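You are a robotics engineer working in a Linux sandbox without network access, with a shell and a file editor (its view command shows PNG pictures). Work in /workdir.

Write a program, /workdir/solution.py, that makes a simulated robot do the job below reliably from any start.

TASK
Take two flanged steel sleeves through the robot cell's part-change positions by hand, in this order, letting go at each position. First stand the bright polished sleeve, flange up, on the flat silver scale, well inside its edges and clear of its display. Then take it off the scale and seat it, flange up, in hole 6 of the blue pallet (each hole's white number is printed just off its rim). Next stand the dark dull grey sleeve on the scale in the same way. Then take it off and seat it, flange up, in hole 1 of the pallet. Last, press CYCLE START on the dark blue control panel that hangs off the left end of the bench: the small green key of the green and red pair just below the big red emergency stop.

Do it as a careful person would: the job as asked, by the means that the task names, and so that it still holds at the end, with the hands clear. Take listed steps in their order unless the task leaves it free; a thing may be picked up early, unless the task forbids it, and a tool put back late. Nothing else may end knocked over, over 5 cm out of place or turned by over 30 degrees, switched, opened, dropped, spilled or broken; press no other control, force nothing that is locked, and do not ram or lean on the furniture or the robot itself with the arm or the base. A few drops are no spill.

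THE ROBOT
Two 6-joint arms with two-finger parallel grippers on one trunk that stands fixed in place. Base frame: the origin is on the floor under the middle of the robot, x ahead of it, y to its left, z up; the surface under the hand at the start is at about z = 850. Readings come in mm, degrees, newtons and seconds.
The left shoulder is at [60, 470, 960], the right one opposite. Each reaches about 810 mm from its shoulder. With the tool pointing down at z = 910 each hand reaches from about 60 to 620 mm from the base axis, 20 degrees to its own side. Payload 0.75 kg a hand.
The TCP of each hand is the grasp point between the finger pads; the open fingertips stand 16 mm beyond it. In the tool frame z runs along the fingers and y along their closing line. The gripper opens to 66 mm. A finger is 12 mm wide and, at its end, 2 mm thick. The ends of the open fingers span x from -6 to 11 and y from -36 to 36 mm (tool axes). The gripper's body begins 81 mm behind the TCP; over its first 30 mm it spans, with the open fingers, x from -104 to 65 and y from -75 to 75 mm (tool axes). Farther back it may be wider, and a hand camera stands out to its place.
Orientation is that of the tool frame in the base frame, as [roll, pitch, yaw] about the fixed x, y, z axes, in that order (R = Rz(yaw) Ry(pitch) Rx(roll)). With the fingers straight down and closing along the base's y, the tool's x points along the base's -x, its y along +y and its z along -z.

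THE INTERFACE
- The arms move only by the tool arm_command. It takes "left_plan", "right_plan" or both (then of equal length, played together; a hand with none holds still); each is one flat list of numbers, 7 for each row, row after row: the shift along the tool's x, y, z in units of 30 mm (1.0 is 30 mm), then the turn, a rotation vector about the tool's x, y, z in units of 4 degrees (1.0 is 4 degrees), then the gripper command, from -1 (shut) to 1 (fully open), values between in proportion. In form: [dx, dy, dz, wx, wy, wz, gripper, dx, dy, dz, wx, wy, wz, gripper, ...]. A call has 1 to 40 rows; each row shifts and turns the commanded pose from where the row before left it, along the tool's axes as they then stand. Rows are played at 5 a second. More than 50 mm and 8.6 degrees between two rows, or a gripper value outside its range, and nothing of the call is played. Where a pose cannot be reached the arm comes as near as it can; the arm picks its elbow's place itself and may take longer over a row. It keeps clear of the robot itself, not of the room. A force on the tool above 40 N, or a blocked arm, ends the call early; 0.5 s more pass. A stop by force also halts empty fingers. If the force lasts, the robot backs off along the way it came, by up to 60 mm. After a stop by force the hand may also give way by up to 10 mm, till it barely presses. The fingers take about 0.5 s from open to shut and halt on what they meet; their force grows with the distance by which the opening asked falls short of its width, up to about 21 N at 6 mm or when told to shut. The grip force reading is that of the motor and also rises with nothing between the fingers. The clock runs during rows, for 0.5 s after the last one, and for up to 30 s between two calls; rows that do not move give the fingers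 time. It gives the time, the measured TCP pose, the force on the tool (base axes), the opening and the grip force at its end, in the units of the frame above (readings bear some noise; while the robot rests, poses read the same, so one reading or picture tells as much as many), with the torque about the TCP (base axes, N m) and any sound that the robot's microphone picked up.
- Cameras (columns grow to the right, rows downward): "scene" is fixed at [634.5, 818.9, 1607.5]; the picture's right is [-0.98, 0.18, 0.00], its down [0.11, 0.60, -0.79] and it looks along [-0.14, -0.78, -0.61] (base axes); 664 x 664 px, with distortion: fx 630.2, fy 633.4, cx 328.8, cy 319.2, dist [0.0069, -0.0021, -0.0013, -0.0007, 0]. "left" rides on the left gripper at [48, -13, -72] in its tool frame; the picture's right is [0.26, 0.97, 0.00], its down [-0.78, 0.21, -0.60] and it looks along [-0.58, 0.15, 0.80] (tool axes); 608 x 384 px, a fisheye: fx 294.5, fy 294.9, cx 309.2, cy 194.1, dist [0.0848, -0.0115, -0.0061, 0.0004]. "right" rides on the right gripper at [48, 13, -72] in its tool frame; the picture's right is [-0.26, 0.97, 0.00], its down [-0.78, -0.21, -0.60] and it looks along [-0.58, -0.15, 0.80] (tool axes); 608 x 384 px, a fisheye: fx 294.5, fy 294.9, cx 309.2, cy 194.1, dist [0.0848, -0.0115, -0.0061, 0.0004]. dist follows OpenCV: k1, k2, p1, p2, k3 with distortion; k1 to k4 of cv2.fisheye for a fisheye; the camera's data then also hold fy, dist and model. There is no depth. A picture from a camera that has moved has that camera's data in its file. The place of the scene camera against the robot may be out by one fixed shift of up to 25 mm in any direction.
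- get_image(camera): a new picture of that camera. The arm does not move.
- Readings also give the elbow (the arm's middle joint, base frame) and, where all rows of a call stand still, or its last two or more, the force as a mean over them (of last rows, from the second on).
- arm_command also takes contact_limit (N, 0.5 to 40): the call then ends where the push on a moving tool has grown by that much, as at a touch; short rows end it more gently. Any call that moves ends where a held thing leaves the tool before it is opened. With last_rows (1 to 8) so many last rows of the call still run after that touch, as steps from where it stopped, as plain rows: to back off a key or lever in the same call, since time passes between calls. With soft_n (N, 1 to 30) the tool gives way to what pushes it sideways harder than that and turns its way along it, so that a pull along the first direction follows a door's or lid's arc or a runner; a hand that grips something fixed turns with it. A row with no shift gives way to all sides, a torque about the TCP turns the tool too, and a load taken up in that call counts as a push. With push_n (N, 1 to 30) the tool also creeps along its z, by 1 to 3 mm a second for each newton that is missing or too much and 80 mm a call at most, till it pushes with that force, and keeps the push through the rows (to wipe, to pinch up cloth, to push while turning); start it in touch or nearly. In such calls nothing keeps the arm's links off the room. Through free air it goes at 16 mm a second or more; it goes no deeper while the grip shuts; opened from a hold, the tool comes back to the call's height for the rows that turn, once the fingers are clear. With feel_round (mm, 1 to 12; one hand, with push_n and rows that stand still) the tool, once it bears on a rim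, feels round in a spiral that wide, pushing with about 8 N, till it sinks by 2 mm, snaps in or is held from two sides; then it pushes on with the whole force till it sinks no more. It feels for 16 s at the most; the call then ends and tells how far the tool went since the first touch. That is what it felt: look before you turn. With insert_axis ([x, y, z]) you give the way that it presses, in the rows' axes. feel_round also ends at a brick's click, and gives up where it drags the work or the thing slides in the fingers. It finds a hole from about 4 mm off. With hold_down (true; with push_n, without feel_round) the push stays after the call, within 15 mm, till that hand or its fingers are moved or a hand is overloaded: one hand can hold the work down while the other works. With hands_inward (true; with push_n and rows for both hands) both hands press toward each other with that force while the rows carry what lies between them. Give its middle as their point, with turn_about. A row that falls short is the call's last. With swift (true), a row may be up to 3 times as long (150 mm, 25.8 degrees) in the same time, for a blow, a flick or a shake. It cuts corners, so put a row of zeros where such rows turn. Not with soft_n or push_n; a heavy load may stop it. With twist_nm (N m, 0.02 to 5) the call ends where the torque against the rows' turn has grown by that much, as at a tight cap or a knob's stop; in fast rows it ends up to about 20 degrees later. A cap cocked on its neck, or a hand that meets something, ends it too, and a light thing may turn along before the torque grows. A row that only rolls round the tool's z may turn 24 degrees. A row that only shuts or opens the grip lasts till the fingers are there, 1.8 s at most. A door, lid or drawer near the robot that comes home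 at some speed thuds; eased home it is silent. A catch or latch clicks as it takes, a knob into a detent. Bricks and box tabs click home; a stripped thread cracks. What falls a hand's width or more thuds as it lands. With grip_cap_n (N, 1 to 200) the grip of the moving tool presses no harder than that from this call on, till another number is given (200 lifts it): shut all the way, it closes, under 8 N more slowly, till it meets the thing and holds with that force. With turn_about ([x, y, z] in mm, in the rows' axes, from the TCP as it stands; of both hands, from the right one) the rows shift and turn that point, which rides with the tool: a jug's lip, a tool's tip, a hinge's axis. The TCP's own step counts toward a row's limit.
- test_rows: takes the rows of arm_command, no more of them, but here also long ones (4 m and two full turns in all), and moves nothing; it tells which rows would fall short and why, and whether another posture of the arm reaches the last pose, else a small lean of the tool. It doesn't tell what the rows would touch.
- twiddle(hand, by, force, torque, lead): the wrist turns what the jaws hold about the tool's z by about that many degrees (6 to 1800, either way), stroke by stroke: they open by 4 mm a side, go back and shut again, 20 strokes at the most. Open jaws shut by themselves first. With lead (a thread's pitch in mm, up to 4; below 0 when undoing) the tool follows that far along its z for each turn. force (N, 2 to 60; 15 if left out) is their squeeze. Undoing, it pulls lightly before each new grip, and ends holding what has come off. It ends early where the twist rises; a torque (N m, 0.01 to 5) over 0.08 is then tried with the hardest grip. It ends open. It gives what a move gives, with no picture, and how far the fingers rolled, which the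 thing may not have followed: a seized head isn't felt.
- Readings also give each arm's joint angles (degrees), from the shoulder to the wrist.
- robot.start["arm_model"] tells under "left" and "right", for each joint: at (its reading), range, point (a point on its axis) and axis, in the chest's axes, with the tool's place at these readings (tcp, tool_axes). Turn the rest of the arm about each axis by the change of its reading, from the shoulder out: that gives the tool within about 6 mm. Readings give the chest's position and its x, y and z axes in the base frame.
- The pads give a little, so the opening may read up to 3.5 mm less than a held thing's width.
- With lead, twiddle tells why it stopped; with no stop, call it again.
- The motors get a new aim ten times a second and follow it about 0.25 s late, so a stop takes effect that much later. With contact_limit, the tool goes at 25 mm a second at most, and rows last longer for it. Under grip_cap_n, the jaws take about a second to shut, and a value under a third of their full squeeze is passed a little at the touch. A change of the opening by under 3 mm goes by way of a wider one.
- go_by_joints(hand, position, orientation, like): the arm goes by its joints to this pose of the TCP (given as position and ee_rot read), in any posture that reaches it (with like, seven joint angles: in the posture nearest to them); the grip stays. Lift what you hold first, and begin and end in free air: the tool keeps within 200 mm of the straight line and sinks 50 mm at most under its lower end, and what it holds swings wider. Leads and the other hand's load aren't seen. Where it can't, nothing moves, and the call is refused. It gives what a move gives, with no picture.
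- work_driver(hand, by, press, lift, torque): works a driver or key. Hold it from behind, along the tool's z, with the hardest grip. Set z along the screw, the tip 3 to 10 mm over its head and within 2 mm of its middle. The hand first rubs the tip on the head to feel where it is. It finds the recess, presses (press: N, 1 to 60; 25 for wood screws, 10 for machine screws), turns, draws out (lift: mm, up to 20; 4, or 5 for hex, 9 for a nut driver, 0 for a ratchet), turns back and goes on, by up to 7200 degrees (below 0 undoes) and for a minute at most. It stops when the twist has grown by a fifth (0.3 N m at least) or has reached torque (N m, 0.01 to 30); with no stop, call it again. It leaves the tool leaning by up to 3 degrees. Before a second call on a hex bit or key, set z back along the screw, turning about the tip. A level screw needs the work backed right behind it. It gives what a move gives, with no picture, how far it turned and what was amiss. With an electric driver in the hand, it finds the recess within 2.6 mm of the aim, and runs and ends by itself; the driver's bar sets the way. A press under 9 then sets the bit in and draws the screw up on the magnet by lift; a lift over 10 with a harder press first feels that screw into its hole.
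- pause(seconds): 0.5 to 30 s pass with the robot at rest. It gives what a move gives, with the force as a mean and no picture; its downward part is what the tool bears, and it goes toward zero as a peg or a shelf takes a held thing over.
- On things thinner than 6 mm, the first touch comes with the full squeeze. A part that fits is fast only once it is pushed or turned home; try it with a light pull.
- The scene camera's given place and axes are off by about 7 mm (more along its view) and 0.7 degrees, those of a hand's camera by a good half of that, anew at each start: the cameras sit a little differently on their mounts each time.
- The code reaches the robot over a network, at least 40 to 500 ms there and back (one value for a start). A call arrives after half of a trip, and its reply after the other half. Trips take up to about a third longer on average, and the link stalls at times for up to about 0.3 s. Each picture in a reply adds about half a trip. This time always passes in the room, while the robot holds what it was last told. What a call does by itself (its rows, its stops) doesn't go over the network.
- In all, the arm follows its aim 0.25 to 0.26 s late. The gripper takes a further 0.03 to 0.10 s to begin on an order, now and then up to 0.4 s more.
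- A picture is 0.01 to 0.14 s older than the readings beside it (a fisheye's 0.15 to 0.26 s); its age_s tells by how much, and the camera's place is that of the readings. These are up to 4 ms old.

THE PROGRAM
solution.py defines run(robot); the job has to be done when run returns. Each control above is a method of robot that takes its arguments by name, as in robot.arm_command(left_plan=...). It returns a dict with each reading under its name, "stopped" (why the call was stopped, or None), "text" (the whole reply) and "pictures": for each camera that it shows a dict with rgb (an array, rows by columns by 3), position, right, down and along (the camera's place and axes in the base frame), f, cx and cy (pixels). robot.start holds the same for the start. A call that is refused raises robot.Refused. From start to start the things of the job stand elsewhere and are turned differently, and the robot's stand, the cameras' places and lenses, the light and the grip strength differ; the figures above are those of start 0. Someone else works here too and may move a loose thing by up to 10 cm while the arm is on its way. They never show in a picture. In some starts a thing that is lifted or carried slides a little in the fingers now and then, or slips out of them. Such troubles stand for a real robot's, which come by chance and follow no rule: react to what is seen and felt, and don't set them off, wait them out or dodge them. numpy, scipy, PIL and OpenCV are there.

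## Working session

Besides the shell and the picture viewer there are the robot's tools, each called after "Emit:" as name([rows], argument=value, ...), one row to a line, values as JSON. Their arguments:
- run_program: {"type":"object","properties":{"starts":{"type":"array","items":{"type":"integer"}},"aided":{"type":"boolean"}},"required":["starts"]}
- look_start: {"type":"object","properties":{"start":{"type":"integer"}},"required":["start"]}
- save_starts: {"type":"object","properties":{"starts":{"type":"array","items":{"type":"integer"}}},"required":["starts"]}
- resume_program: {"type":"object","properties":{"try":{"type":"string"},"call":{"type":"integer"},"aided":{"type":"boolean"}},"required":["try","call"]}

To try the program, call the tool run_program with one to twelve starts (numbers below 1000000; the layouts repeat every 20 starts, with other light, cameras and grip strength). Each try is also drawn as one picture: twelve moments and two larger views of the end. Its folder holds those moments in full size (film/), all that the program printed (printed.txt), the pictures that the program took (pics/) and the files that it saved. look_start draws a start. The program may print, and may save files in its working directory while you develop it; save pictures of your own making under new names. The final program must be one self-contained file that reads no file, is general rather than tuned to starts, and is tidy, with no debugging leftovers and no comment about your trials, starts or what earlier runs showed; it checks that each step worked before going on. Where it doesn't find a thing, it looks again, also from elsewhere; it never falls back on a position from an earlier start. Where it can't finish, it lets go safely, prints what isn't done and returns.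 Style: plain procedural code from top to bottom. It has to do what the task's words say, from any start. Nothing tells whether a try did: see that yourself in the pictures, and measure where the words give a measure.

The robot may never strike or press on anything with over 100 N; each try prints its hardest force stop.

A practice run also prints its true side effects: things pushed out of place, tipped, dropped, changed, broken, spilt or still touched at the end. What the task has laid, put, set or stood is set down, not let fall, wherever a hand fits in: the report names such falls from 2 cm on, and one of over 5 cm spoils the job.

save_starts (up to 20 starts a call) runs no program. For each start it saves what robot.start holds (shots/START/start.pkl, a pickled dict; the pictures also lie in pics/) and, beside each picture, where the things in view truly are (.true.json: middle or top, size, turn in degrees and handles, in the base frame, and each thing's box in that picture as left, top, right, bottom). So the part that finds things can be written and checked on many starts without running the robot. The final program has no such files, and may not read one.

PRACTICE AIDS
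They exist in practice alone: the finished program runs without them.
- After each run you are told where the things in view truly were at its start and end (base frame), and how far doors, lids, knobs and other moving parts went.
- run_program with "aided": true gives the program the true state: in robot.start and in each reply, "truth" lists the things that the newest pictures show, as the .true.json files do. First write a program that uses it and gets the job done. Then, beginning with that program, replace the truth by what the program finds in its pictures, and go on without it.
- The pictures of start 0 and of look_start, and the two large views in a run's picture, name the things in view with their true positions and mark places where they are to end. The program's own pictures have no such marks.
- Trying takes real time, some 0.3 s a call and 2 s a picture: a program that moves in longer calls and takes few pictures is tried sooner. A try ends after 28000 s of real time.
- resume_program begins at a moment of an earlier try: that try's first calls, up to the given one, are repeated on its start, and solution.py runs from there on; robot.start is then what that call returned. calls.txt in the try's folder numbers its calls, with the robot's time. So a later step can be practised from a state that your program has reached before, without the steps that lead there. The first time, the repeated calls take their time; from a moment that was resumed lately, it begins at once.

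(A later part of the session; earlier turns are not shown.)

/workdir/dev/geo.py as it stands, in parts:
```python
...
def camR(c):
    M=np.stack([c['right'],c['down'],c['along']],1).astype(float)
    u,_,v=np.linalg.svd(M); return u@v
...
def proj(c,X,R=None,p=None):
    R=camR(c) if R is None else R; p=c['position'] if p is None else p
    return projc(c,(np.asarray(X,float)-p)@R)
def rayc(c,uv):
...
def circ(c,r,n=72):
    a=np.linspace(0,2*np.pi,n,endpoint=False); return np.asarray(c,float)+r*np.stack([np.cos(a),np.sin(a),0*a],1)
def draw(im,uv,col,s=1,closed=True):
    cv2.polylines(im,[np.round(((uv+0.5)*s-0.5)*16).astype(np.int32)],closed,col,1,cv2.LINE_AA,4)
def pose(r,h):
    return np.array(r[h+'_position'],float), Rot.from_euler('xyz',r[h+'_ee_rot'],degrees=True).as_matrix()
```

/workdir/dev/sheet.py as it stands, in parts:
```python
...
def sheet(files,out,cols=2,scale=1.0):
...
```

View /workdir/dev/z.png

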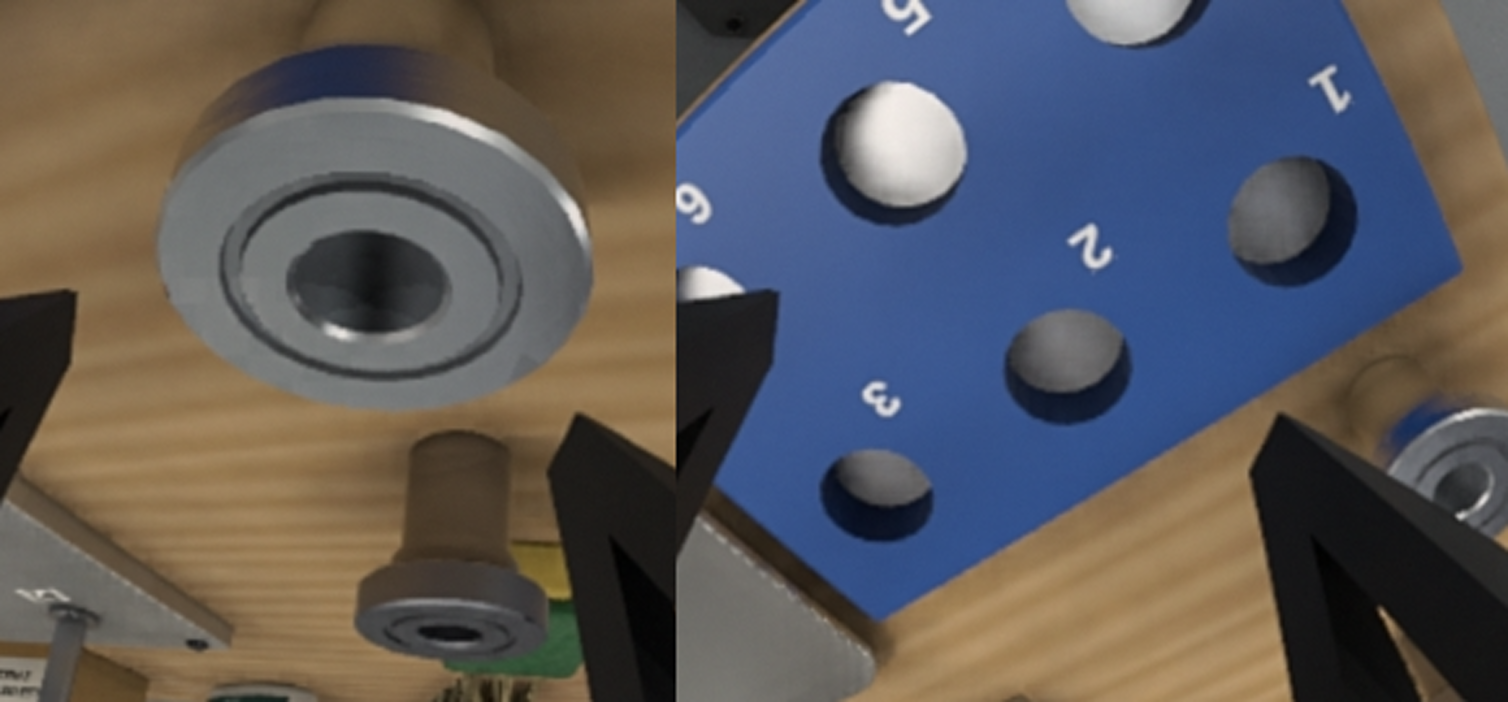

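```bash
cd /workdir; cat > dev/t2.py <<'E'
import sys; sys.path.insert(0,'dev')
from geo import *; from sheet import sheet
out=[]
for h in ('left','right'):
  for s in range(0,6):
    d=pickle.load(open(f'shots/{s}/start.pkl','rb')); c=d['pictures'][h]
    p,R=pose(d,h)
    print(h,s,(R.T@(c['position']-p)).round(1),(R.T@c['along']).round(3),(R.T@c['right']).round(3),c['f'],c['cx'],c['cy'],c['dist'],d[h+'_grip_width'])
    im=c['rgb'][:,:,::-1].copy(); im=(255*(im/255.)**0.55).astype(np.uint8)
    S=2; im=cv2.resize(im,None,fx=S,fy=S,interpolation=cv2.INTER_CUBIC)
    for sg in (-1,1):
        X=np.array([[6,33*sg,16],[-6,33*sg,16],[-6,35*sg,16],[6,35*sg,16]])
        draw(im,proj(c,p+X@R.T),(0,0,255),S)
    out.append(im[80*S:220*S,180*S:440*S])
sheet(out,'dev/z.png',3)
E
python3 dev/t2.py
```

```text
left 0 [ 47.7 -11.9 -71.4] [-0.577  0.15   0.803] [0.255 0.967 0.002] 294.5 309.2 194.1 [ 0.0848 -0.0115 -0.0061  0.0004] 66.1
left 1 [ 48.5 -13.7 -71.3] [-0.575  0.152  0.804] [ 0.255  0.967 -0.001] 294.5 309.2 194.1 [ 0.0848 -0.0115 -0.0061  0.0004] 66.0
left 2 [ 48.  -13.4 -71.4] [-0.578  0.152  0.802] [0.256 0.967 0.001] 294.5 309.2 194.1 [ 0.0848 -0.0115 -0.0061  0.0004] 65.8
left 3 [ 47.6 -12.4 -71.7] [-0.577  0.151  0.803] [0.256 0.967 0.002] 294.5 309.2 194.1 [ 0.0848 -0.0115 -0.0061  0.0004] 66.0
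left 4 [ 48.4 -12.1 -71.3] [-0.577  0.152  0.802] [ 0.255  0.967 -0.   ] 294.5 309.2 194.1 [ 0.0848 -0.0115 -0.0061  0.0004] 66.3
left 5 [ 48.4 -12.  -71.6] [-0.575  0.153  0.803] [0.257 0.966 0.   ] 294.5 309.2 194.1 [ 0.0848 -0.0115 -0.0061  0.0004] 66.1
right 0 [ 47.8  12.5 -71.8] [-0.578 -0.153  0.801] [-0.256  0.967 -0.   ] 294.5 309.2 194.1 [ 0.0848 -0.0115 -0.0061  0.0004] 65.9
right 1 [ 45.8  11.9 -67.3] [-0.576 -0.153  0.803] [-0.256  0.967  0.   ] 294.5 309.2 194.1 [ 0.0848 -0.0115 -0.0061  0.0004] 66.0
right 2 [ 49.   12.3 -71.7] [-0.578 -0.154  0.802] [-0.257  0.967  0.001] 294.5 309.2 194.1 [ 0.0848 -0.0115 -0.0061  0.0004] 66.1
right 3 [ 47.9  12.4 -71.7] [-0.576 -0.154  0.803] [-0.257  0.966  0.002] 294.5 309.2 194.1 [ 0.0848 -0.0115 -0.0061  0.0004] 65.8
right 4 [ 47.5  12.8 -71.8] [-0.576 -0.153  0.803] [-0.256  0.967  0.   ] 294.5 309.2 194.1 [ 0.0848 -0.0115 -0.0061  0.0004] 65.8
right 5 [ 47.6  12.7 -71.7] [-0.576 -0.153  0.803] [-0.255  0.967  0.001] 294.5 309.2 194.1 [ 0.0848 -0.0115 -0.0061  0.0004] 65.8
```

View /workdir/dev/z.png

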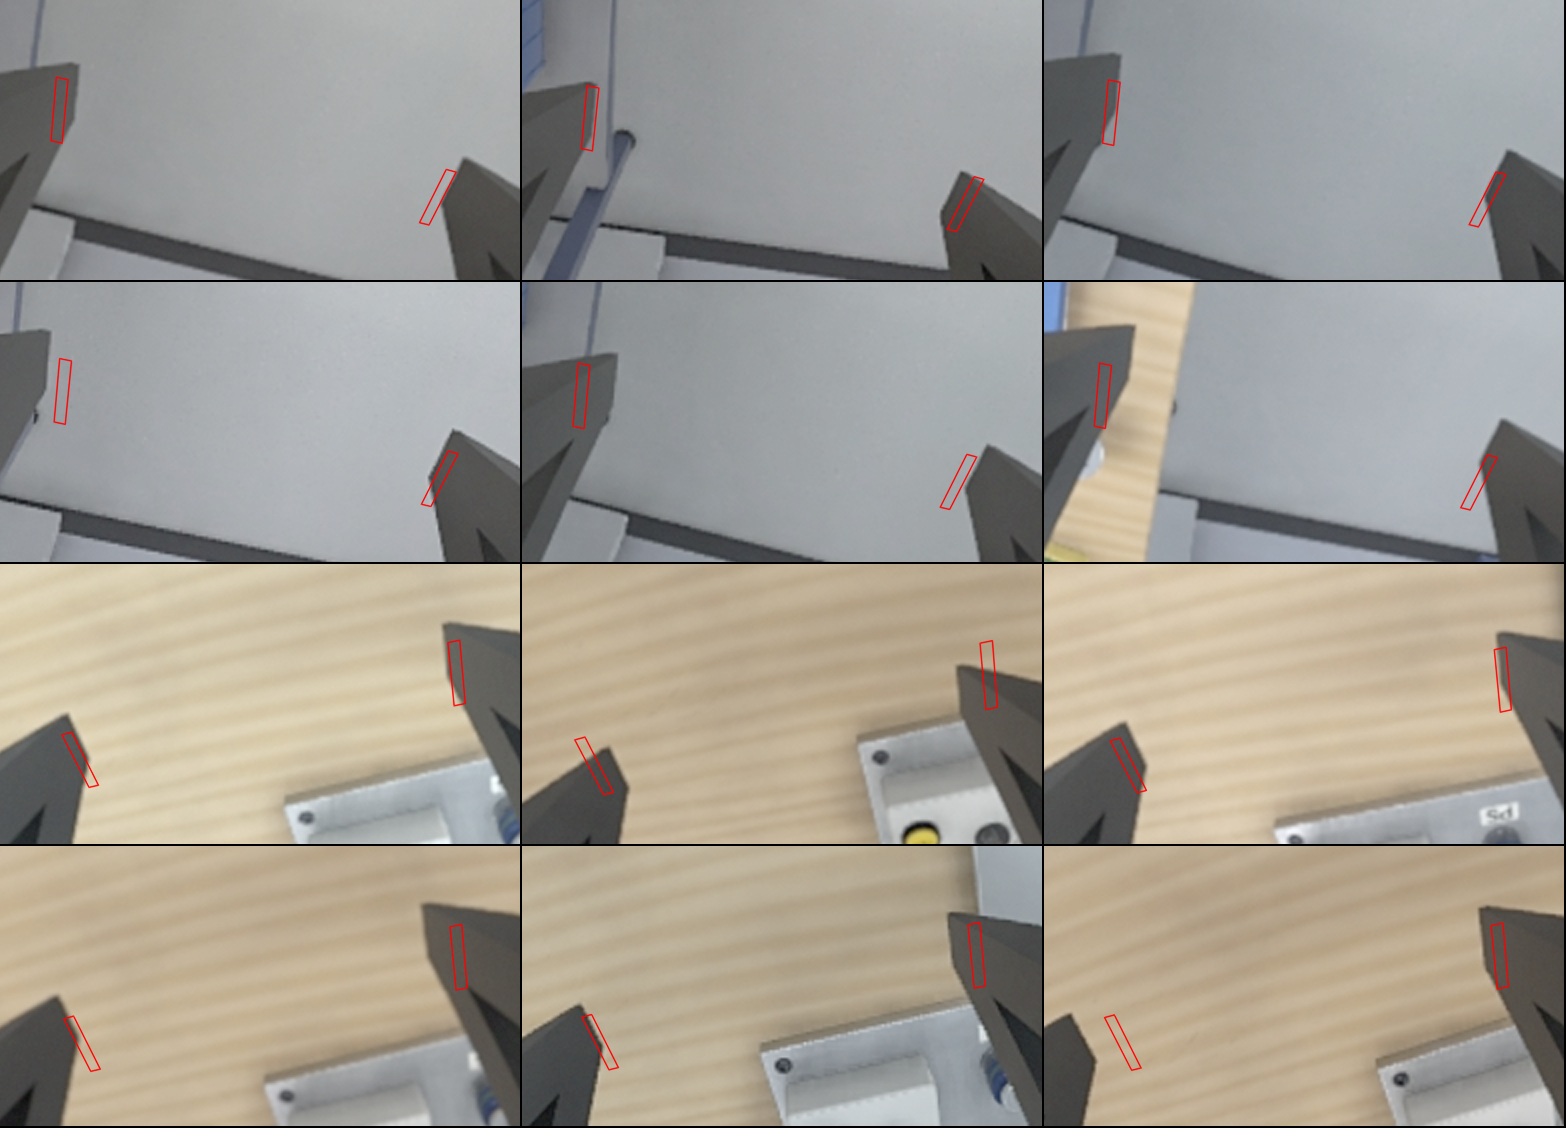

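```bash
cd /workdir; cat > dev/t3.py <<'E'
import sys; sys.path.insert(0,'dev')
from geo import *; from sheet import sheet
out=[]
for h,s in (('left',4),('right',0)):
    d=pickle.load(open(f'shots/{s}/start.pkl','rb')); c=d['pictures'][h]
    im=c['rgb'][:,:,::-1].copy(); im=(255*(im/255.)**0.45).astype(np.uint8)
    S=2; im=cv2.resize(im,None,fx=S,fy=S,interpolation=cv2.INTER_CUBIC)
    for x in range(0,608,50): cv2.putText(im,str(x),(x*S,12),0,0.4,(0,0,255)); cv2.line(im,(x*S,0),(x*S,20),(0,0,255))
    for y in range(50,384,50): cv2.putText(im,str(y),(0,y*S),0,0.4,(0,0,255)); cv2.line(im,(0,y*S),(20,y*S),(0,0,255))
    out.append(im[:,:])
sheet(out,'dev/z.png',1)
E
python3 dev/t3.py
```

```text
(no output)
```

View /workdir/dev/z.png

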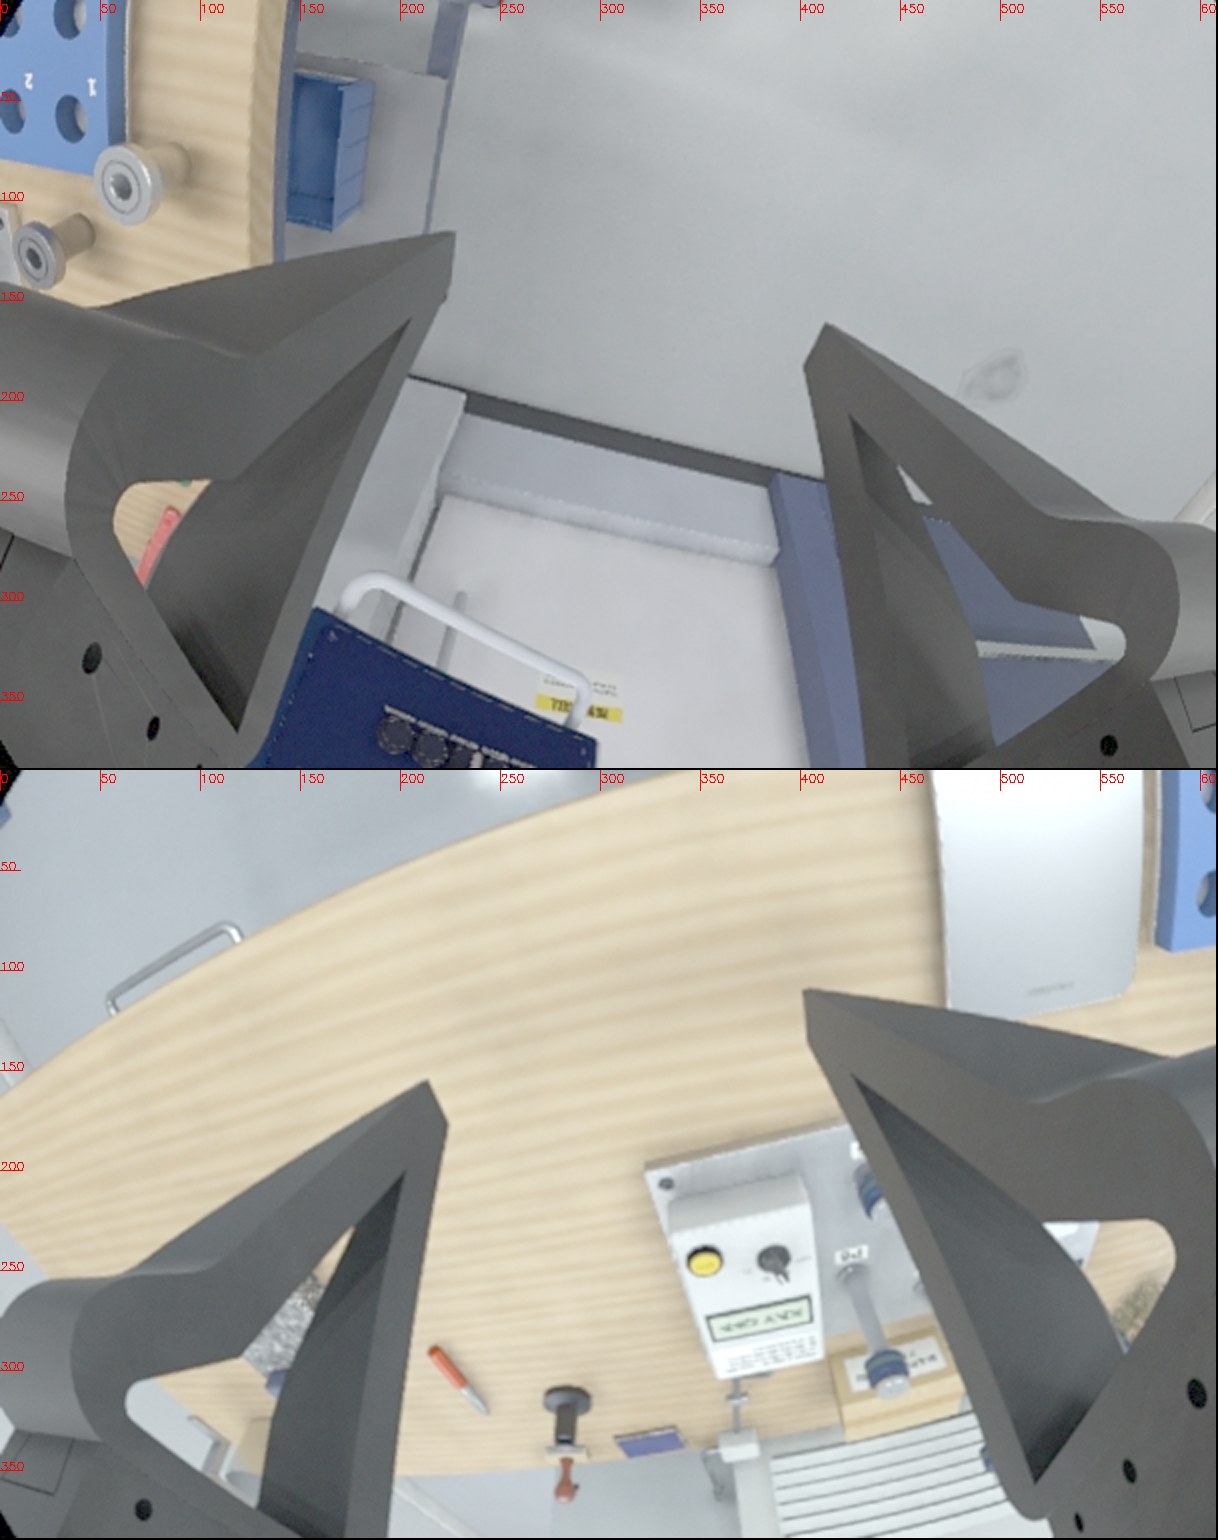

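```bash
cd /workdir; cat > dev/fing.py <<'E'
import sys; sys.path.insert(0,'dev')
from geo import *; from sheet import sheet
def nominal(h):
    s=1 if h=='left' else -1
    al=np.array([-0.5765,0.1525*s,0.8027]); ri=np.array([0.256*s,0.9667,0]); ri-=al*(ri@al); al/=np.linalg.norm(al); ri/=np.linalg.norm(ri)
    return np.stack([ri,np.cross(al,ri),al],1),np.array([48,-12.6*s,-71.6])
def model(q,sg):
    # q: x1,y1,z1, x2,z2, xb, xa,ya, y2
    T1=np.array([q[0],q[1],q[2]]);T2=np.array([q[3],q[8],q[4]]);B=np.array([q[5],q[9],-40.]);A=np.array([q[6],q[7],-20.])
    P=[];D=[]
    for a,b,n,lo,hi in ((A,T1,14,0,0.96),(T1,T2,6,0.2,0.8),(T2,B,16,0.04,1)):
        t=np.linspace(lo,hi,n)[:,None]; P.append(a+(b-a)*t); D.append(np.tile((b-a)/np.linalg.norm(b-a),(n,1)))
    m=np.array([1,sg,1]); return np.vstack(P)*m,np.vstack(D)*m
def pm(c,h,q,x):
    R,p=nominal(h); R=Rot.from_rotvec(np.radians(x[3:6])).as_matrix()@R; p=p+x[:3]
    U=[];N=[]
    for sg in (-1,1):
        P,D=model(q,sg); u=proj(c,P,R,p); t=proj(c,P+D*0.1,R,p)-u; t/=np.linalg.norm(t,axis=1)[:,None]
        U.append(u); N.append(-sg*np.stack([-t[:,1],t[:,0]],1)*-1)
    return np.vstack(U),np.vstack(N)
def search(g,u,n,reach):
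    s=np.arange(-reach-1,reach+1.01,0.5); P=u[:,None]+s[None,:,None]*n[:,None]
    v=map_coordinates(g,[P[...,1],P[...,0]],order=1,mode='nearest'); d=v[:,4:]-v[:,:-4]; s=s[2:-2]
    k=np.clip(d.argmax(1),1,len(s)-2); i=np.arange(len(u)); a,b,c_=d[i,k-1],d[i,k],d[i,k+1]
    return s[k]+0.5*np.clip(0.5*(a-c_)/(a-2*b+c_-1e-9),-1,1),b
D=[]
for h in ('left','right'):
    for s in range(20):
        d=pickle.load(open(f'shots/{s}/start.pkl','rb')); c=d['pictures'][h]
        g=cv2.GaussianBlur(c['rgb'].max(2).astype(np.float32),(0,0),0.7); D.append((h,c,np.minimum(g,130)))
# initial model from hand-picked pixels
def f0(z):
    q=z[:10]; x=np.r_[z[10:13],0,0,0]; c=D[4][1]; R,p=nominal('left'); p=p+x[:3]; r=[]
    for sg,px in ((-1,[(227,116),(223,147),(140,350),(50,153)]),(1,[(413,161),(402,184),(430,370),(555,255)])):
        m=np.array([1,sg,1]); T1=np.array(q[:3])*m;T2=np.array([q[3],q[8],q[4]])*m;B=np.array([q[5],q[9],-40.])*m;A=np.array([q[6],q[7],-20.])*m
        r+=list(proj(c,T1,R,p)-px[0])+list(proj(c,T2,R,p)-px[1])
        for a,b,pp in ((T2,B,px[2]),(T1,A,px[3])):
            n=np.cross((a-p)@R,(b-p)@R); r.append(295*n@rayc(c,pp)[0]/np.linalg.norm(n))
    return np.r_[r,(q-[6,34,16,-3,16,-15,15,45,33,33])/[5,2,1,5,1,10,10,10,.1,.1],x[:3]/2]
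z=least_squares(f0,np.r_[6,34,16,-3,16,-15,15,45,33,33,0,0,0.]).x; q=z[:10]; print(z.round(1))
X=np.zeros((40,6))
for i,(h,c,g) in enumerate(D):
    best=None
    for dx in range(-9,10,3):
      for dy in range(-9,10,2):
        for dz in range(-9,10,3):
            x=np.array([dx,dy,dz,0,0,0.]); u,n=pm(c,h,q,x); a=u+4*n;b=u-4*n
            sc=np.clip(map_coordinates(g,a.T[::-1],order=1)-map_coordinates(g,b.T[::-1],order=1),-40,40).sum()
            if best is None or sc>best[0]: best=sc,x
    X[i]=best[1]
for reach in (10,6,4,3,2):
    Tg=[]
    for i,(h,c,g) in enumerate(D):
        u,n=pm(c,h,q,X[i]); o,w=search(g,u,n,reach); Tg.append((u+o[:,None]*n,n,w>12))
    def f(z):
        q=z[:10];X=z[10:].reshape(-1,6); r=[]
        for i,(h,c,g) in enumerate(D):
            u,_=pm(c,h,q,X[i]); e=((u-Tg[i][0])*Tg[i][1]).sum(1)*Tg[i][2]/0.3
            r.append(np.sign(e)*np.sqrt(2*np.log1p(e*e/2))*1.0); r.append(X[i]/[2.5,2.5,2.5,.3,.3,.3])
        r.append((q-[6,34,16,-3,16,-15,15,45,33,33])/[5,2,1,5,1,10,10,10,.05,.05]); return np.concatenate(r)
    S=np.zeros((40*78+10,250),bool); S[:,:10]=1
    for i in range(40): S[i*78:(i+1)*78,10+6*i:16+6*i]=1
    z=least_squares(f,np.r_[q,X.ravel()],jac_sparsity=S,max_nfev=15).x; q=z[:10];X=z[10:].reshape(-1,6); print(reach,q.round(2))
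print(X.mean(0).round(2),X.std(0).round(2))
out=[]
for i,(h,c,g) in enumerate(D):
    u,n=pm(c,h,q,X[i]); o,w=search(g,u,n,2); print(h,i%20,X[i].round(1),(w>12).sum(),np.median(abs(o[w>12])).round(2))
    if i%10==4:
        im=(255*(c['rgb'][:,:,::-1]/255.)**0.55).astype(np.uint8).copy()
        for a,b in zip(u,n): draw(im,np.array([a,a+3*b]),(0,0,255))
        out.append(im)
sheet(out,'dev/z.png',2)
E
time python3 dev/fing.py
```

```text
[  9.   31.5  14.9  -2.7  16.6 -13.7  16.3  45.9  32.9  33.1  -0.6  -2.3
   1.5]
10 [  9.17  32.3   17.77  -0.89  18.21 -13.35  18.78  41.98  32.35  33.63]
6 [  9.01  32.4   15.77  -0.96  15.66 -13.    18.02  41.98  32.32  33.66]
4 [  8.97  32.44  15.39  -0.95  15.2  -12.91  17.95  41.71  32.32  33.65]
3 [  8.97  32.45  15.37  -0.95  15.17 -12.9   17.94  41.74  32.32  33.65]
2 [  8.96  32.45  15.38  -0.95  15.18 -12.9   17.93  41.75  32.32  33.65]
[-0.04  0.17 -0.73 -0.04 -0.01 -0.  ] [2.55 2.31 3.75 1.22 0.4  0.32]
left 0 [-1.6  1.4  0.9  1.3  0.   0.5] 70 0.11
left 1 [ 2.6  2.8 -3.3  1.3  0.7  0.2] 69 0.12
left 2 [-2.7  2.3  0.7  1.4 -0.   0.5] 70 0.12
left 3 [-3.2  4.2  4.2  0.7 -0.7 -0.1] 71 0.18
left 4 [ 0.5 -0.5 -2.2  1.4  0.   0.4] 72 0.1
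left 5 [-2.   0.7 -4.1  1.  -0.5  0.1] 72 0.13
left 6 [-2.6  4.4  1.5  0.3 -0.5  0.4] 69 0.13
left 7 [ 4.9 -0.4 -7.5  0.9  0.9  0.4] 71 0.09
left 8 [ 0.4  1.4 -2.2  1.4 -0.1 -0.1] 61 0.08
left 9 [-2.7  1.1  2.4  1.2  0.3  0.3] 72 0.13
left 10 [-0.4  2.5 -3.   1.2 -0.3  0.4] 62 0.08
left 11 [ 1.8  2.7 -3.   0.9  0.   0.3] 71 0.11
left 12 [-1.4  0.6 -3.3  1.  -0.7 -0. ] 65 0.11
left 13 [-0.5  1.5 -1.8  1.5 -0.4  0.2] 71 0.16
left 14 [-1.3  0.  -0.1  1.5 -0.1  0.5] 72 0.08
left 15 [-3.4  4.4 -2.3  1.  -0.1  0.3] 72 0.17
left 16 [ 1.4  1.5 -2.1  1.3  0.2 -0. ] 70 0.09
left 17 [ 0.5  1.2  0.2  1.4 -0.2  0.4] 71 0.1
left 18 [-3.2  3.4 11.1  1.2 -0.2  0.2] 71 0.17
left 19 [-0.3  4.4  5.5  0.7  0.   0.1] 71 0.13
right 0 [-0.9 -2.2 -1.1 -1.  -0.1 -0.4] 71 0.15
right 1 [ 6.4 -1.5 -6.7 -1.3  1.1 -0.4] 72 0.12
right 2 [ 0.8 -3.  -1.7 -0.7  0.2 -0. ] 72 0.12
right 3 [-0.7 -0.1 -4.1 -1.5 -0.  -0.2] 71 0.16
right 4 [ 0.6 -0.2 -3.1 -1.5 -0.1 -0.2] 71 0.11
right 5 [-4.1  0.1  7.1 -1.9 -0.2  0.1] 71 0.13
right 6 [ 3.4 -1.2 -1.  -1.6  0.4 -0.1] 71 0.14
right 7 [-2.  -3.2  0.1 -1.1 -0.4 -0.3] 71 0.1
right 8 [ 2.9 -0.3 -3.9 -1.2  0.1 -0.4] 71 0.12
right 9 [-1.3 -3.7  0.4 -0.7 -0.2 -0.2] 71 0.15
right 10 [ 1.8 -1.1 -7.6 -1.4  0.1 -0.1] 72 0.14
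right 11 [ 3.4 -1.6 -4.3 -0.9  0.7 -0.3] 72 0.1
right 12 [ 4.5 -2.4 -4.6 -1.3  0.3 -0.3] 71 0.13
right 13 [-0.8 -2.8  0.9 -0.9 -0.  -0.1] 70 0.13
right 14 [-2.  -2.5  1.  -1.1 -0.2  0.1] 72 0.11
right 15 [ 0.9 -1.9 -1.3 -1.   0.1 -0.7] 71 0.11
right 16 [-5.   0.6  4.  -1.4 -0.9 -0.3] 71 0.12
right 17 [ 2.2 -3.2  1.7 -1.2  0.4 -0.4] 71 0.16
right 18 [-0.5  0.1  2.2 -1.6  0.  -0.8] 72 0.13
right 19 [ 1.6 -2.7  1.5 -1.  -0.  -0.2] 71 0.11
real	1m31.762s
user	1m31.230s
sys	0m0.428s
```

View /workdir/dev/z.png

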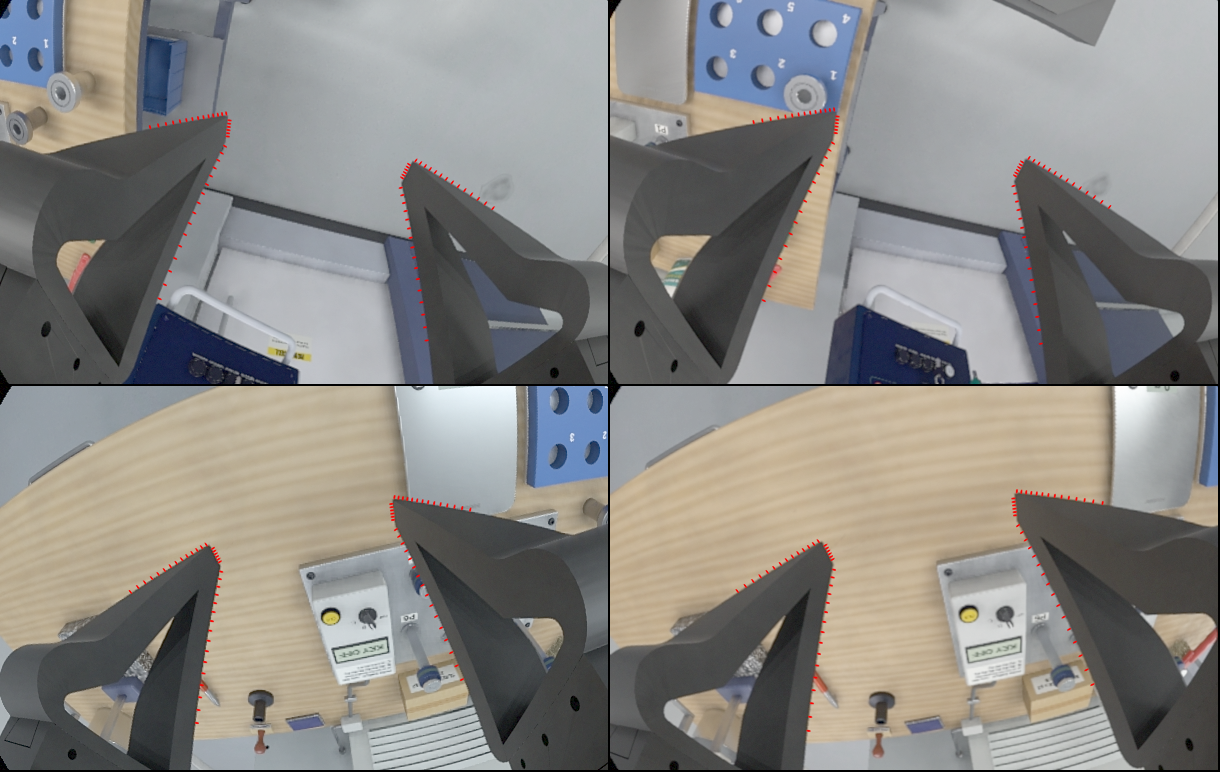

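```bash
cd /workdir; cat > dev/t4.py <<'E'
import sys; sys.path.insert(0,'dev')
from geo import *; from sheet import sheet
log=pickle.load(open('runs/002_start0/log.pkl','rb'))
for i in range(2,17,2):
    c=log[i]['pictures']['left']; p,R=pose(log[i-1],'left')
    print((R.T@(c['position']-p)).round(1),(R.T@c['along']).round(3),(R.T@c['right']).round(3),c['age_s'])
for h in ('left','right'):
  A=[]
  for s in range(20):
    d=pickle.load(open(f'shots/{s}/start.pkl','rb')); c=d['pictures'][h]; p,R=pose(d,h); A.append(np.r_[R.T@(c['position']-p),R.T@c['along'],R.T@c['right']])
  A=np.array(A); print(A[:,:3].round(1).tolist(),np.median(A,0).round(4))
E
python3 dev/t4.py
python3 - <<'E'
import re
s=open('/workdir/dev/fing.py').read()
s=s.replace("def model(q,sg):\n","def model(q,sg,near=True):\n    q=np.array(q)\n    if not near: q[[0,1,6,7]]+=q[10:14]\n")
s=s.replace("P,D=model(q,sg);","P,D=model(q,sg,(sg<0)==(h=='left'));")
s=s.replace("q=z[:10]; print(z.round(1))","q=np.r_[8.96,32.45,15.38,-0.95,15.18,-12.9,17.93,41.75,32.32,33.65,0,0,0,0]")
s=s.replace("q=z[:10];X=z[10:]","q=z[:14];X=z[14:]").replace("(q-[6,34,16,-3,16,-15,15,45,33,33])/[5,2,1,5,1,10,10,10,.05,.05]","(q-[6,34,16,-3,16,-15,15,45,32.5,33,0,0,0,0])/[5,2,1,5,1,10,10,10,.2,2,3,3,3,3]")
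s=s.replace("S=np.zeros((40*78+10,250),bool); S[:,:10]=1","S=np.zeros((40*78+14,254),bool); S[:,:14]=1").replace("10+6*i:16+6*i","14+6*i:20+6*i").replace("(10,6,4,3,2)","(8,4,2,2)").replace("max_nfev=15","max_nfev=25,x_scale='jac'")
s=s.replace("print(X.mean(0).round(2),X.std(0).round(2))","print(X[:20].mean(0).round(2),X[20:].mean(0).round(2),X[:20].std(0).round(2));pickle.dump((q,X),open('dev/fing.pkl','wb'));sys.exit()")
open('/workdir/dev/fing2.py','w').write(s)
E
python3 dev/fing2.py
```

```text
[ 47.5 -12.5 -71.5] [-0.579  0.152  0.801] [ 0.254  0.967 -0.   ] 0.221
[ 48.3 -12.4 -71.1] [-0.579  0.152  0.801] [0.255 0.967 0.   ] 0.236
[ 49.  -12.  -71.8] [-0.579  0.152  0.801] [0.254 0.967 0.   ] 0.239
[ 48.2 -11.1 -71.6] [-0.58   0.152  0.8  ] [0.257 0.966 0.002] 0.216
[ 48.3 -12.2 -71. ] [-0.579  0.152  0.801] [0.256 0.967 0.001] 0.239
[ 49.4 -12.  -71.9] [-0.583  0.152  0.798] [0.257 0.967 0.003] 0.216
[ 49.5 -12.  -71.7] [-0.58   0.153  0.8  ] [0.256 0.967 0.001] 0.24
[ 47.4 -12.1 -71.7] [-0.579  0.152  0.801] [0.257 0.967 0.002] 0.22
[[47.7, -11.9, -71.4], [48.5, -13.7, -71.3], [48.0, -13.4, -71.4], [47.6, -12.4, -71.7], [48.4, -12.1, -71.3], [48.4, -12.0, -71.6], [48.3, -12.2, -71.6], [48.9, -12.2, -71.7], [48.6, -13.3, -71.6], [47.7, -13.3, -71.3], [49.0, -12.9, -71.9], [48.9, -12.6, -71.2], [47.7, -13.0, -71.2], [47.7, -13.4, -71.7], [48.2, -12.1, -71.4], [49.5, -13.8, -70.4], [48.3, -12.0, -71.6], [49.0, -13.0, -71.5], [47.7, -12.2, -71.4], [48.5, -12.3, -71.5]] [ 4.83380e+01 -1.25021e+01 -7.14635e+01 -5.77000e-01  1.52500e-01
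  8.02500e-01  2.56000e-01  9.66700e-01  2.00000e-04]
[[47.8, 12.5, -71.8], [45.8, 11.9, -67.3], [49.0, 12.3, -71.7], [47.9, 12.4, -71.7], [47.5, 12.8, -71.8], [47.6, 12.7, -71.7], [47.6, 13.4, -71.7], [47.8, 13.1, -71.8], [48.2, 12.9, -72.1], [48.6, 12.2, -71.5], [48.4, 13.5, -72.0], [48.4, 13.4, -71.6], [48.1, 11.8, -71.5], [48.7, 12.2, -71.6], [47.6, 12.6, -71.7], [48.8, 12.7, -71.8], [47.6, 12.6, -71.4], [48.8, 13.3, -71.5], [47.6, 12.3, -71.6], [47.9, 13.1, -71.7]] [ 4.78906e+01  1.26336e+01 -7.16817e+01 -5.76700e-01 -1.53100e-01
  8.02600e-01 -2.56200e-01  9.66700e-01  1.00000e-04]
8 [ 9.270e+00  3.253e+01  1.575e+01 -7.000e-01  1.531e+01 -1.951e+01
  1.677e+01  4.686e+01  3.230e+01  3.714e+01 -2.500e-01 -4.000e-02
 -9.000e-02 -1.300e-01]
4 [ 9.270e+00  3.252e+01  1.581e+01 -7.700e-01  1.543e+01 -2.032e+01
  1.626e+01  4.835e+01  3.233e+01  3.754e+01 -2.700e-01  0.000e+00
  4.000e-02 -4.000e-01]
2 [ 9.230e+00  3.252e+01  1.578e+01 -7.600e-01  1.534e+01 -2.028e+01
  1.628e+01  4.823e+01  3.232e+01  3.751e+01 -2.600e-01  2.000e-02
  5.000e-02 -5.000e-01]
2 [  9.26  32.51  15.75  -0.76  15.35 -20.27  16.26  48.28  32.32  37.51
  -0.26   0.     0.08  -0.56]
[-0.8   0.06  0.54 -0.01  0.    0.07] [ 0.75  0.64 -0.3  -0.01 -0.    0.03] [2.42 2.17 4.05 0.26 0.23 0.33]
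```

```bash
cd /workdir; cat > dev/t5.py <<'E'
import sys; sys.path.insert(0,'dev')
from geo import *; from sheet import sheet
log=pickle.load(open('runs/002_start0/log.pkl','rb'))
def search(g,u,n,reach,signed=False):
    s=np.arange(-reach-1,reach+1.01,0.5); P=u[:,None]+s[None,:,None]*n[:,None]
    v=np.stack([map_coordinates(g[...,k],[P[...,1],P[...,0]],order=1,mode='nearest') for k in range(g.shape[2])],-1); d=v[:,3:]-v[:,:-3]; s=(s[3:]+s[:-3])/2
    d=d[...,0] if signed else np.linalg.norm(d,axis=2)
    k=np.clip(d.argmax(1),1,len(s)-2); i=np.arange(len(u)); a,b,c_=d[i,k-1],d[i,k],d[i,k+1]
    return s[k]+0.5*np.clip(0.5*(a-c_)/(a-2*b+c_-1e-9),-1,1),b
def fit(g,fn,x,sig,reaches,signed=False,thr=8):
    x0=x.copy()
    for reach in reaches:
        u,n=fn(x); o,w=search(g,u,n,reach,signed); t=u+o[:,None]*n; ok=(w>thr)&(u[:,0]>2)&(u[:,0]<g.shape[1]-3)&(u[:,1]>2)&(u[:,1]<g.shape[0]-3)
        def f(x):
            e=((fn(x)[0]-t)*n).sum(1)[ok]/(reach/4); return np.r_[np.sign(e)*np.sqrt(np.log1p(e*e)),(x-x0)/sig]
        x=least_squares(f,x).x
    e=((fn(x)[0]-t)*n).sum(1); return x,e,ok
c=log[4]['pictures']['left']; rgb=c['rgb'].astype(np.float32)
def palfn(c):
  def fn(x):
    R=Rot.from_rotvec(np.radians(x[3:6])).as_matrix()@camR(c); p=c['position']+x[:3]
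    P=[];Q=[]
    for a in (311,391):
        for b in (-38,40,118): P.append(circ([a,b,880],x[6],36)); Q.append(circ([a,b,880],x[6]+.1,36))
    P=np.vstack(P);Q=np.vstack(Q); T=np.cross([0,0,1],Q-P)
    t=np.linspace(-.95,.95,24); L=[np.c_[351+x[7]+0*t,40+120*t,880+0*t],np.c_[351+85*t,40+x[8]+0*t,880+0*t],np.c_[351+85*t,40-x[8]+0*t,880+0*t]]
    P=np.vstack([P]+L); T=np.vstack([T]+[np.tile(v,(24,1)) for v in ([0,-.1,0],[.1,0,0],[-.1,0,0])])
    u=proj(c,P,R,p); t=proj(c,P+T,R,p)-u; t/=np.linalg.norm(t,axis=1)[:,None]
    return u,np.stack([-t[:,1],t[:,0]],1)
  return fn
out=[]
for i in (2,4,6):
    c=log[i]['pictures']['left']; rgb=c['rgb'].astype(np.float32); g=(rgb[...,2]-rgb[...,0])[...,None]
    x,e,ok=fit(g,palfn(c),np.r_[np.zeros(6),19,85,120],np.r_[20,20,20,5,5,5,3,3,3],(12,8,5,3,2,2),True,20)
    print(x.round(2),ok.sum(),np.median(abs(e[ok])))
    im=c['rgb'][:,:,::-1].copy(); u,n=palfn(c)(x)
    for a,b in zip(u[ok],n[ok]): draw(im,np.array([a,a+3*b]),(0,0,255))
    if i<6: out.append(im)
for i,P0 in ((10,[483,124,912]),(12,[483,124,912]),(16,[627,99,912])):
    c=log[i]['pictures']['left']; rgb=c['rgb'].astype(np.float32)
    def fr(x): return Rot.from_rotvec(np.radians([x[3],x[4],0])).as_matrix(),P0+x[:3]
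    def fn(x):
        R,p=fr(x); P=np.vstack([circ([0,0,-.5],28.5),circ([0,0,0],x[5]),circ([0,0,0],x[6],36)]); T=np.cross([0,0,.01],P)
        u=proj(c,P@R.T+p); t=proj(c,(P+T)@R.T+p)-u; t/=np.linalg.norm(t,axis=1)[:,None]; return u,np.stack([-t[:,1],t[:,0]],1)
    x,e,ok=fit(rgb,fn,np.r_[3,4,0,0,0,18.7,10.5],np.r_[10,10,5,3,3,1,1],(8,5,3,2,2)); print(x.round(2),np.median(abs(e[ok])))
    R,p=fr(x); a=np.radians(np.arange(0,360,360/608)); r=np.arange(4,36,32/384)
    X=np.stack([r[:,None]*np.cos(a),r[:,None]*np.sin(a),0*r[:,None]*a],-1); uv=proj(c,X@R.T+p).astype(np.float32)
    im=cv2.remap(c['rgb'][:,:,::-1],uv[...,0],uv[...,1],cv2.INTER_CUBIC)
    for k in range(5,36): cv2.line(im,(0,(k-4)*12),(12 if k%5 else 30,(k-4)*12),(0,0,255))
    out.append(im)
sheet(out,'dev/z.png',2)
E
python3 dev/t5.py
```

```text
[ -5.22  -7.38  -1.17  -0.19  -0.67   3.13  19.09  83.75 123.56] 182 0.12396534329640752
[ -4.94  -7.05  -1.52  -0.27  -0.38   2.97  19.19  83.51 119.07] 207 0.09702171902169074
[ -4.77  -7.46  -1.84  -0.3   -0.39   2.95  19.21  83.49 119.07] 210 0.09567565512456636
[ 0.86  5.17  0.99  0.74  0.43 19.79 10.37] 0.25679838717575776
[ 0.29  6.59 -0.19  0.72 -0.57 16.65 10.49] 0.46487852567277266
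[ 0.72  5.66 -0.17  1.68 -0.8  19.71  9.9 ] 0.2807983100082653
```

View /workdir/dev/z.png

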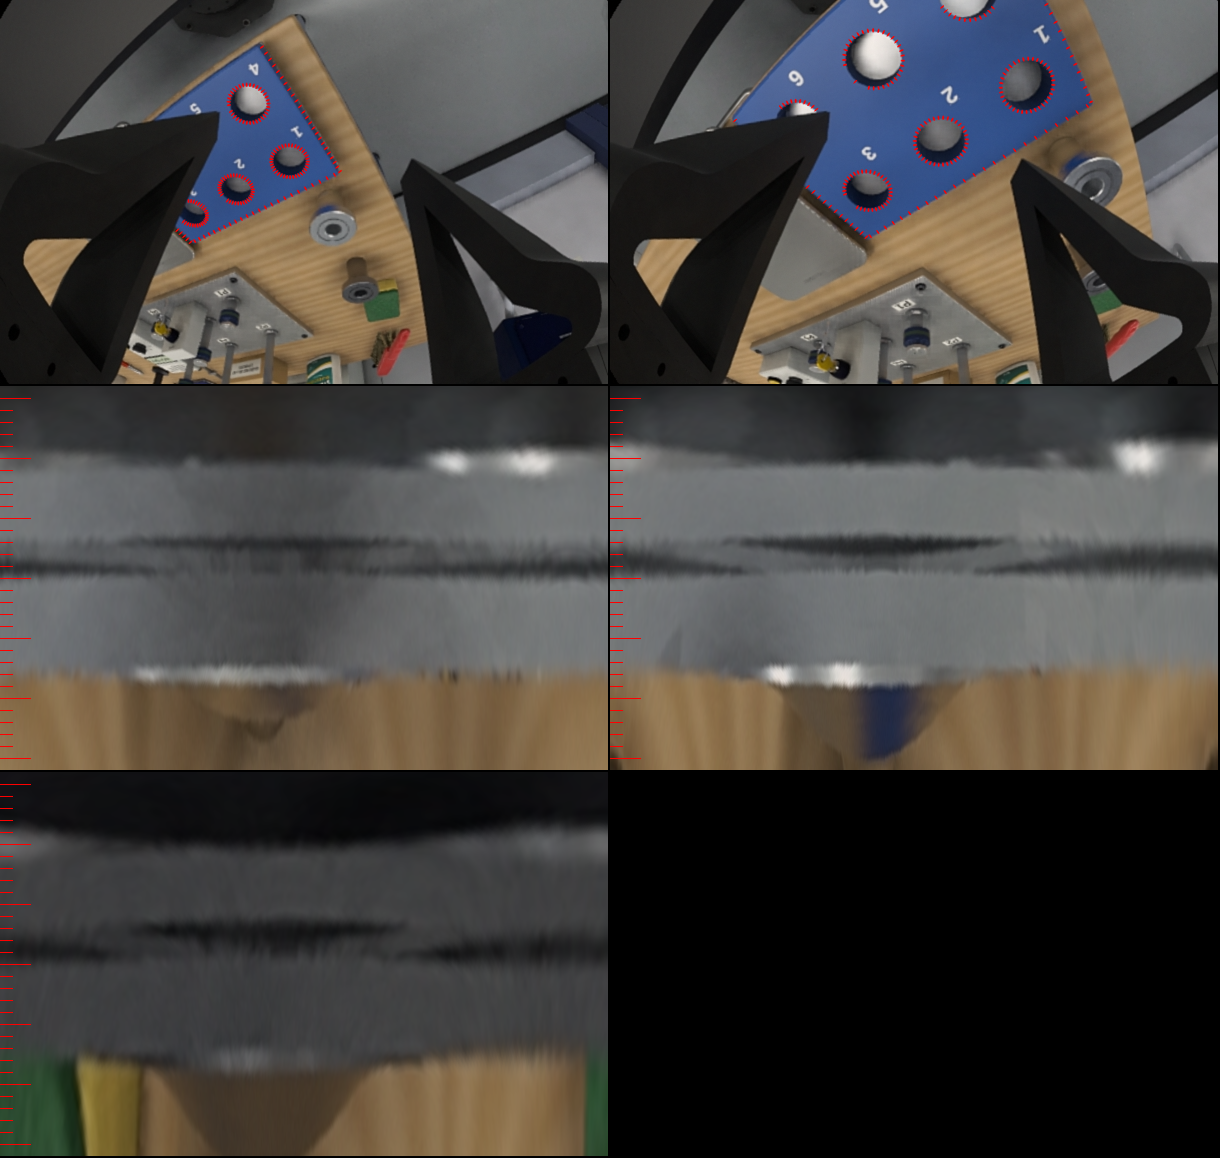

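```bash
cd /workdir; cat > solution.py <<'E'
import numpy as np, pickle
from scipy.spatial.transform import Rotation as Rot

def pose(r,h):
    return np.array(r[h+'_position'],float), Rot.from_euler('xyz',r[h+'_ee_rot'],degrees=True).as_matrix()
def toolR(az,tilt):
    return Rot.from_euler('z',az,degrees=True).as_matrix()@Rot.from_euler('y',-tilt,degrees=True).as_matrix()@np.diag([-1.,1,-1])
def rows(p0,R0,p1,R1,g,step=30,n=None):
    rv=Rot.from_matrix(R0.T@R1).as_rotvec()
    n=n or max(1,int(np.ceil(max(np.linalg.norm(p1-p0)/step,np.degrees(np.linalg.norm(rv))/6))))
    out=[]
    for i in range(n):
        R=R0@Rot.from_rotvec(rv*i/n).as_matrix()
        out+=list(R.T@(p1-p0)/n/30)+list(np.degrees(rv)/n/4)+[g]
    return [float(v) for v in out]+[0,0,0,0,0,0,g]*2
def run(robot):
    log=[('start',robot.start)]
    T={t['name']:t for t in robot.start['truth']}
    C=(np.array(T['pallet nest 6']['top'])+T['pallet nest 1']['top'])/2
    for h,sy in (('left',470),('right',-470)):
        p,R=pose(robot.start,h); home=(p,R)
        az=np.degrees(np.arctan2(C[1]-sy,C[0]-60)); u=np.array([np.cos(np.radians(az)),np.sin(np.radians(az)),0]); v=np.array([-u[1],u[0],0]); Z=np.array([0,0,1.])
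        c=np.r_[C[:2],880]
        L=[(-90,0,230,0,0,1),(-40,0,130,0,0,1),(-40,0,100,0,0,1),(-40,0,120,0,0,1),(-40,10,120,0,0,0),(-40,0,120,0,0,1),(-60,0,110,0,20,1),(-100,0,110,0,35,1),(-40,0,110,30,10,1),(-40,0,110,-30,10,1),(-40,0,110,0,10,0)]
        L+=[(-40,0,110+d,0,10,0) for d in (-10,-20,-18,-16,-12,-8,-4,0,4,2,0,-4,-8,-12,-16,-20)]
        L+=[(-40+d,0,90,0,10,0) for d in (4,8,10,8,6,4,2,0,-2,-4,-8,-4,0)]
        L+=[(-40,d,90,0,10,0) for d in (2,4,6,8,6,4,2,0,-2,-4,-2,0)]
        for a,b,z,da,t,pic in L:
            p1=c+a*u+b*v+z*Z; R1=toolR(az+da,t)
            r=robot.arm_command(**{h+'_plan':rows(p,R,p1,R1,1)}); p,R=p1,R1
            log.append(('move',h,p,R,r))
            if pic: log.append(('pic',h,robot.get_image(camera=h)))
        robot.arm_command(**{h+'_plan':rows(p,R,p+Z*100,R,1)})
        robot.arm_command(**{h+'_plan':rows(p+Z*100,R,*home,1)})
    pickle.dump(log,open('log.pkl','wb'))
E
```

```text
(no output)
```

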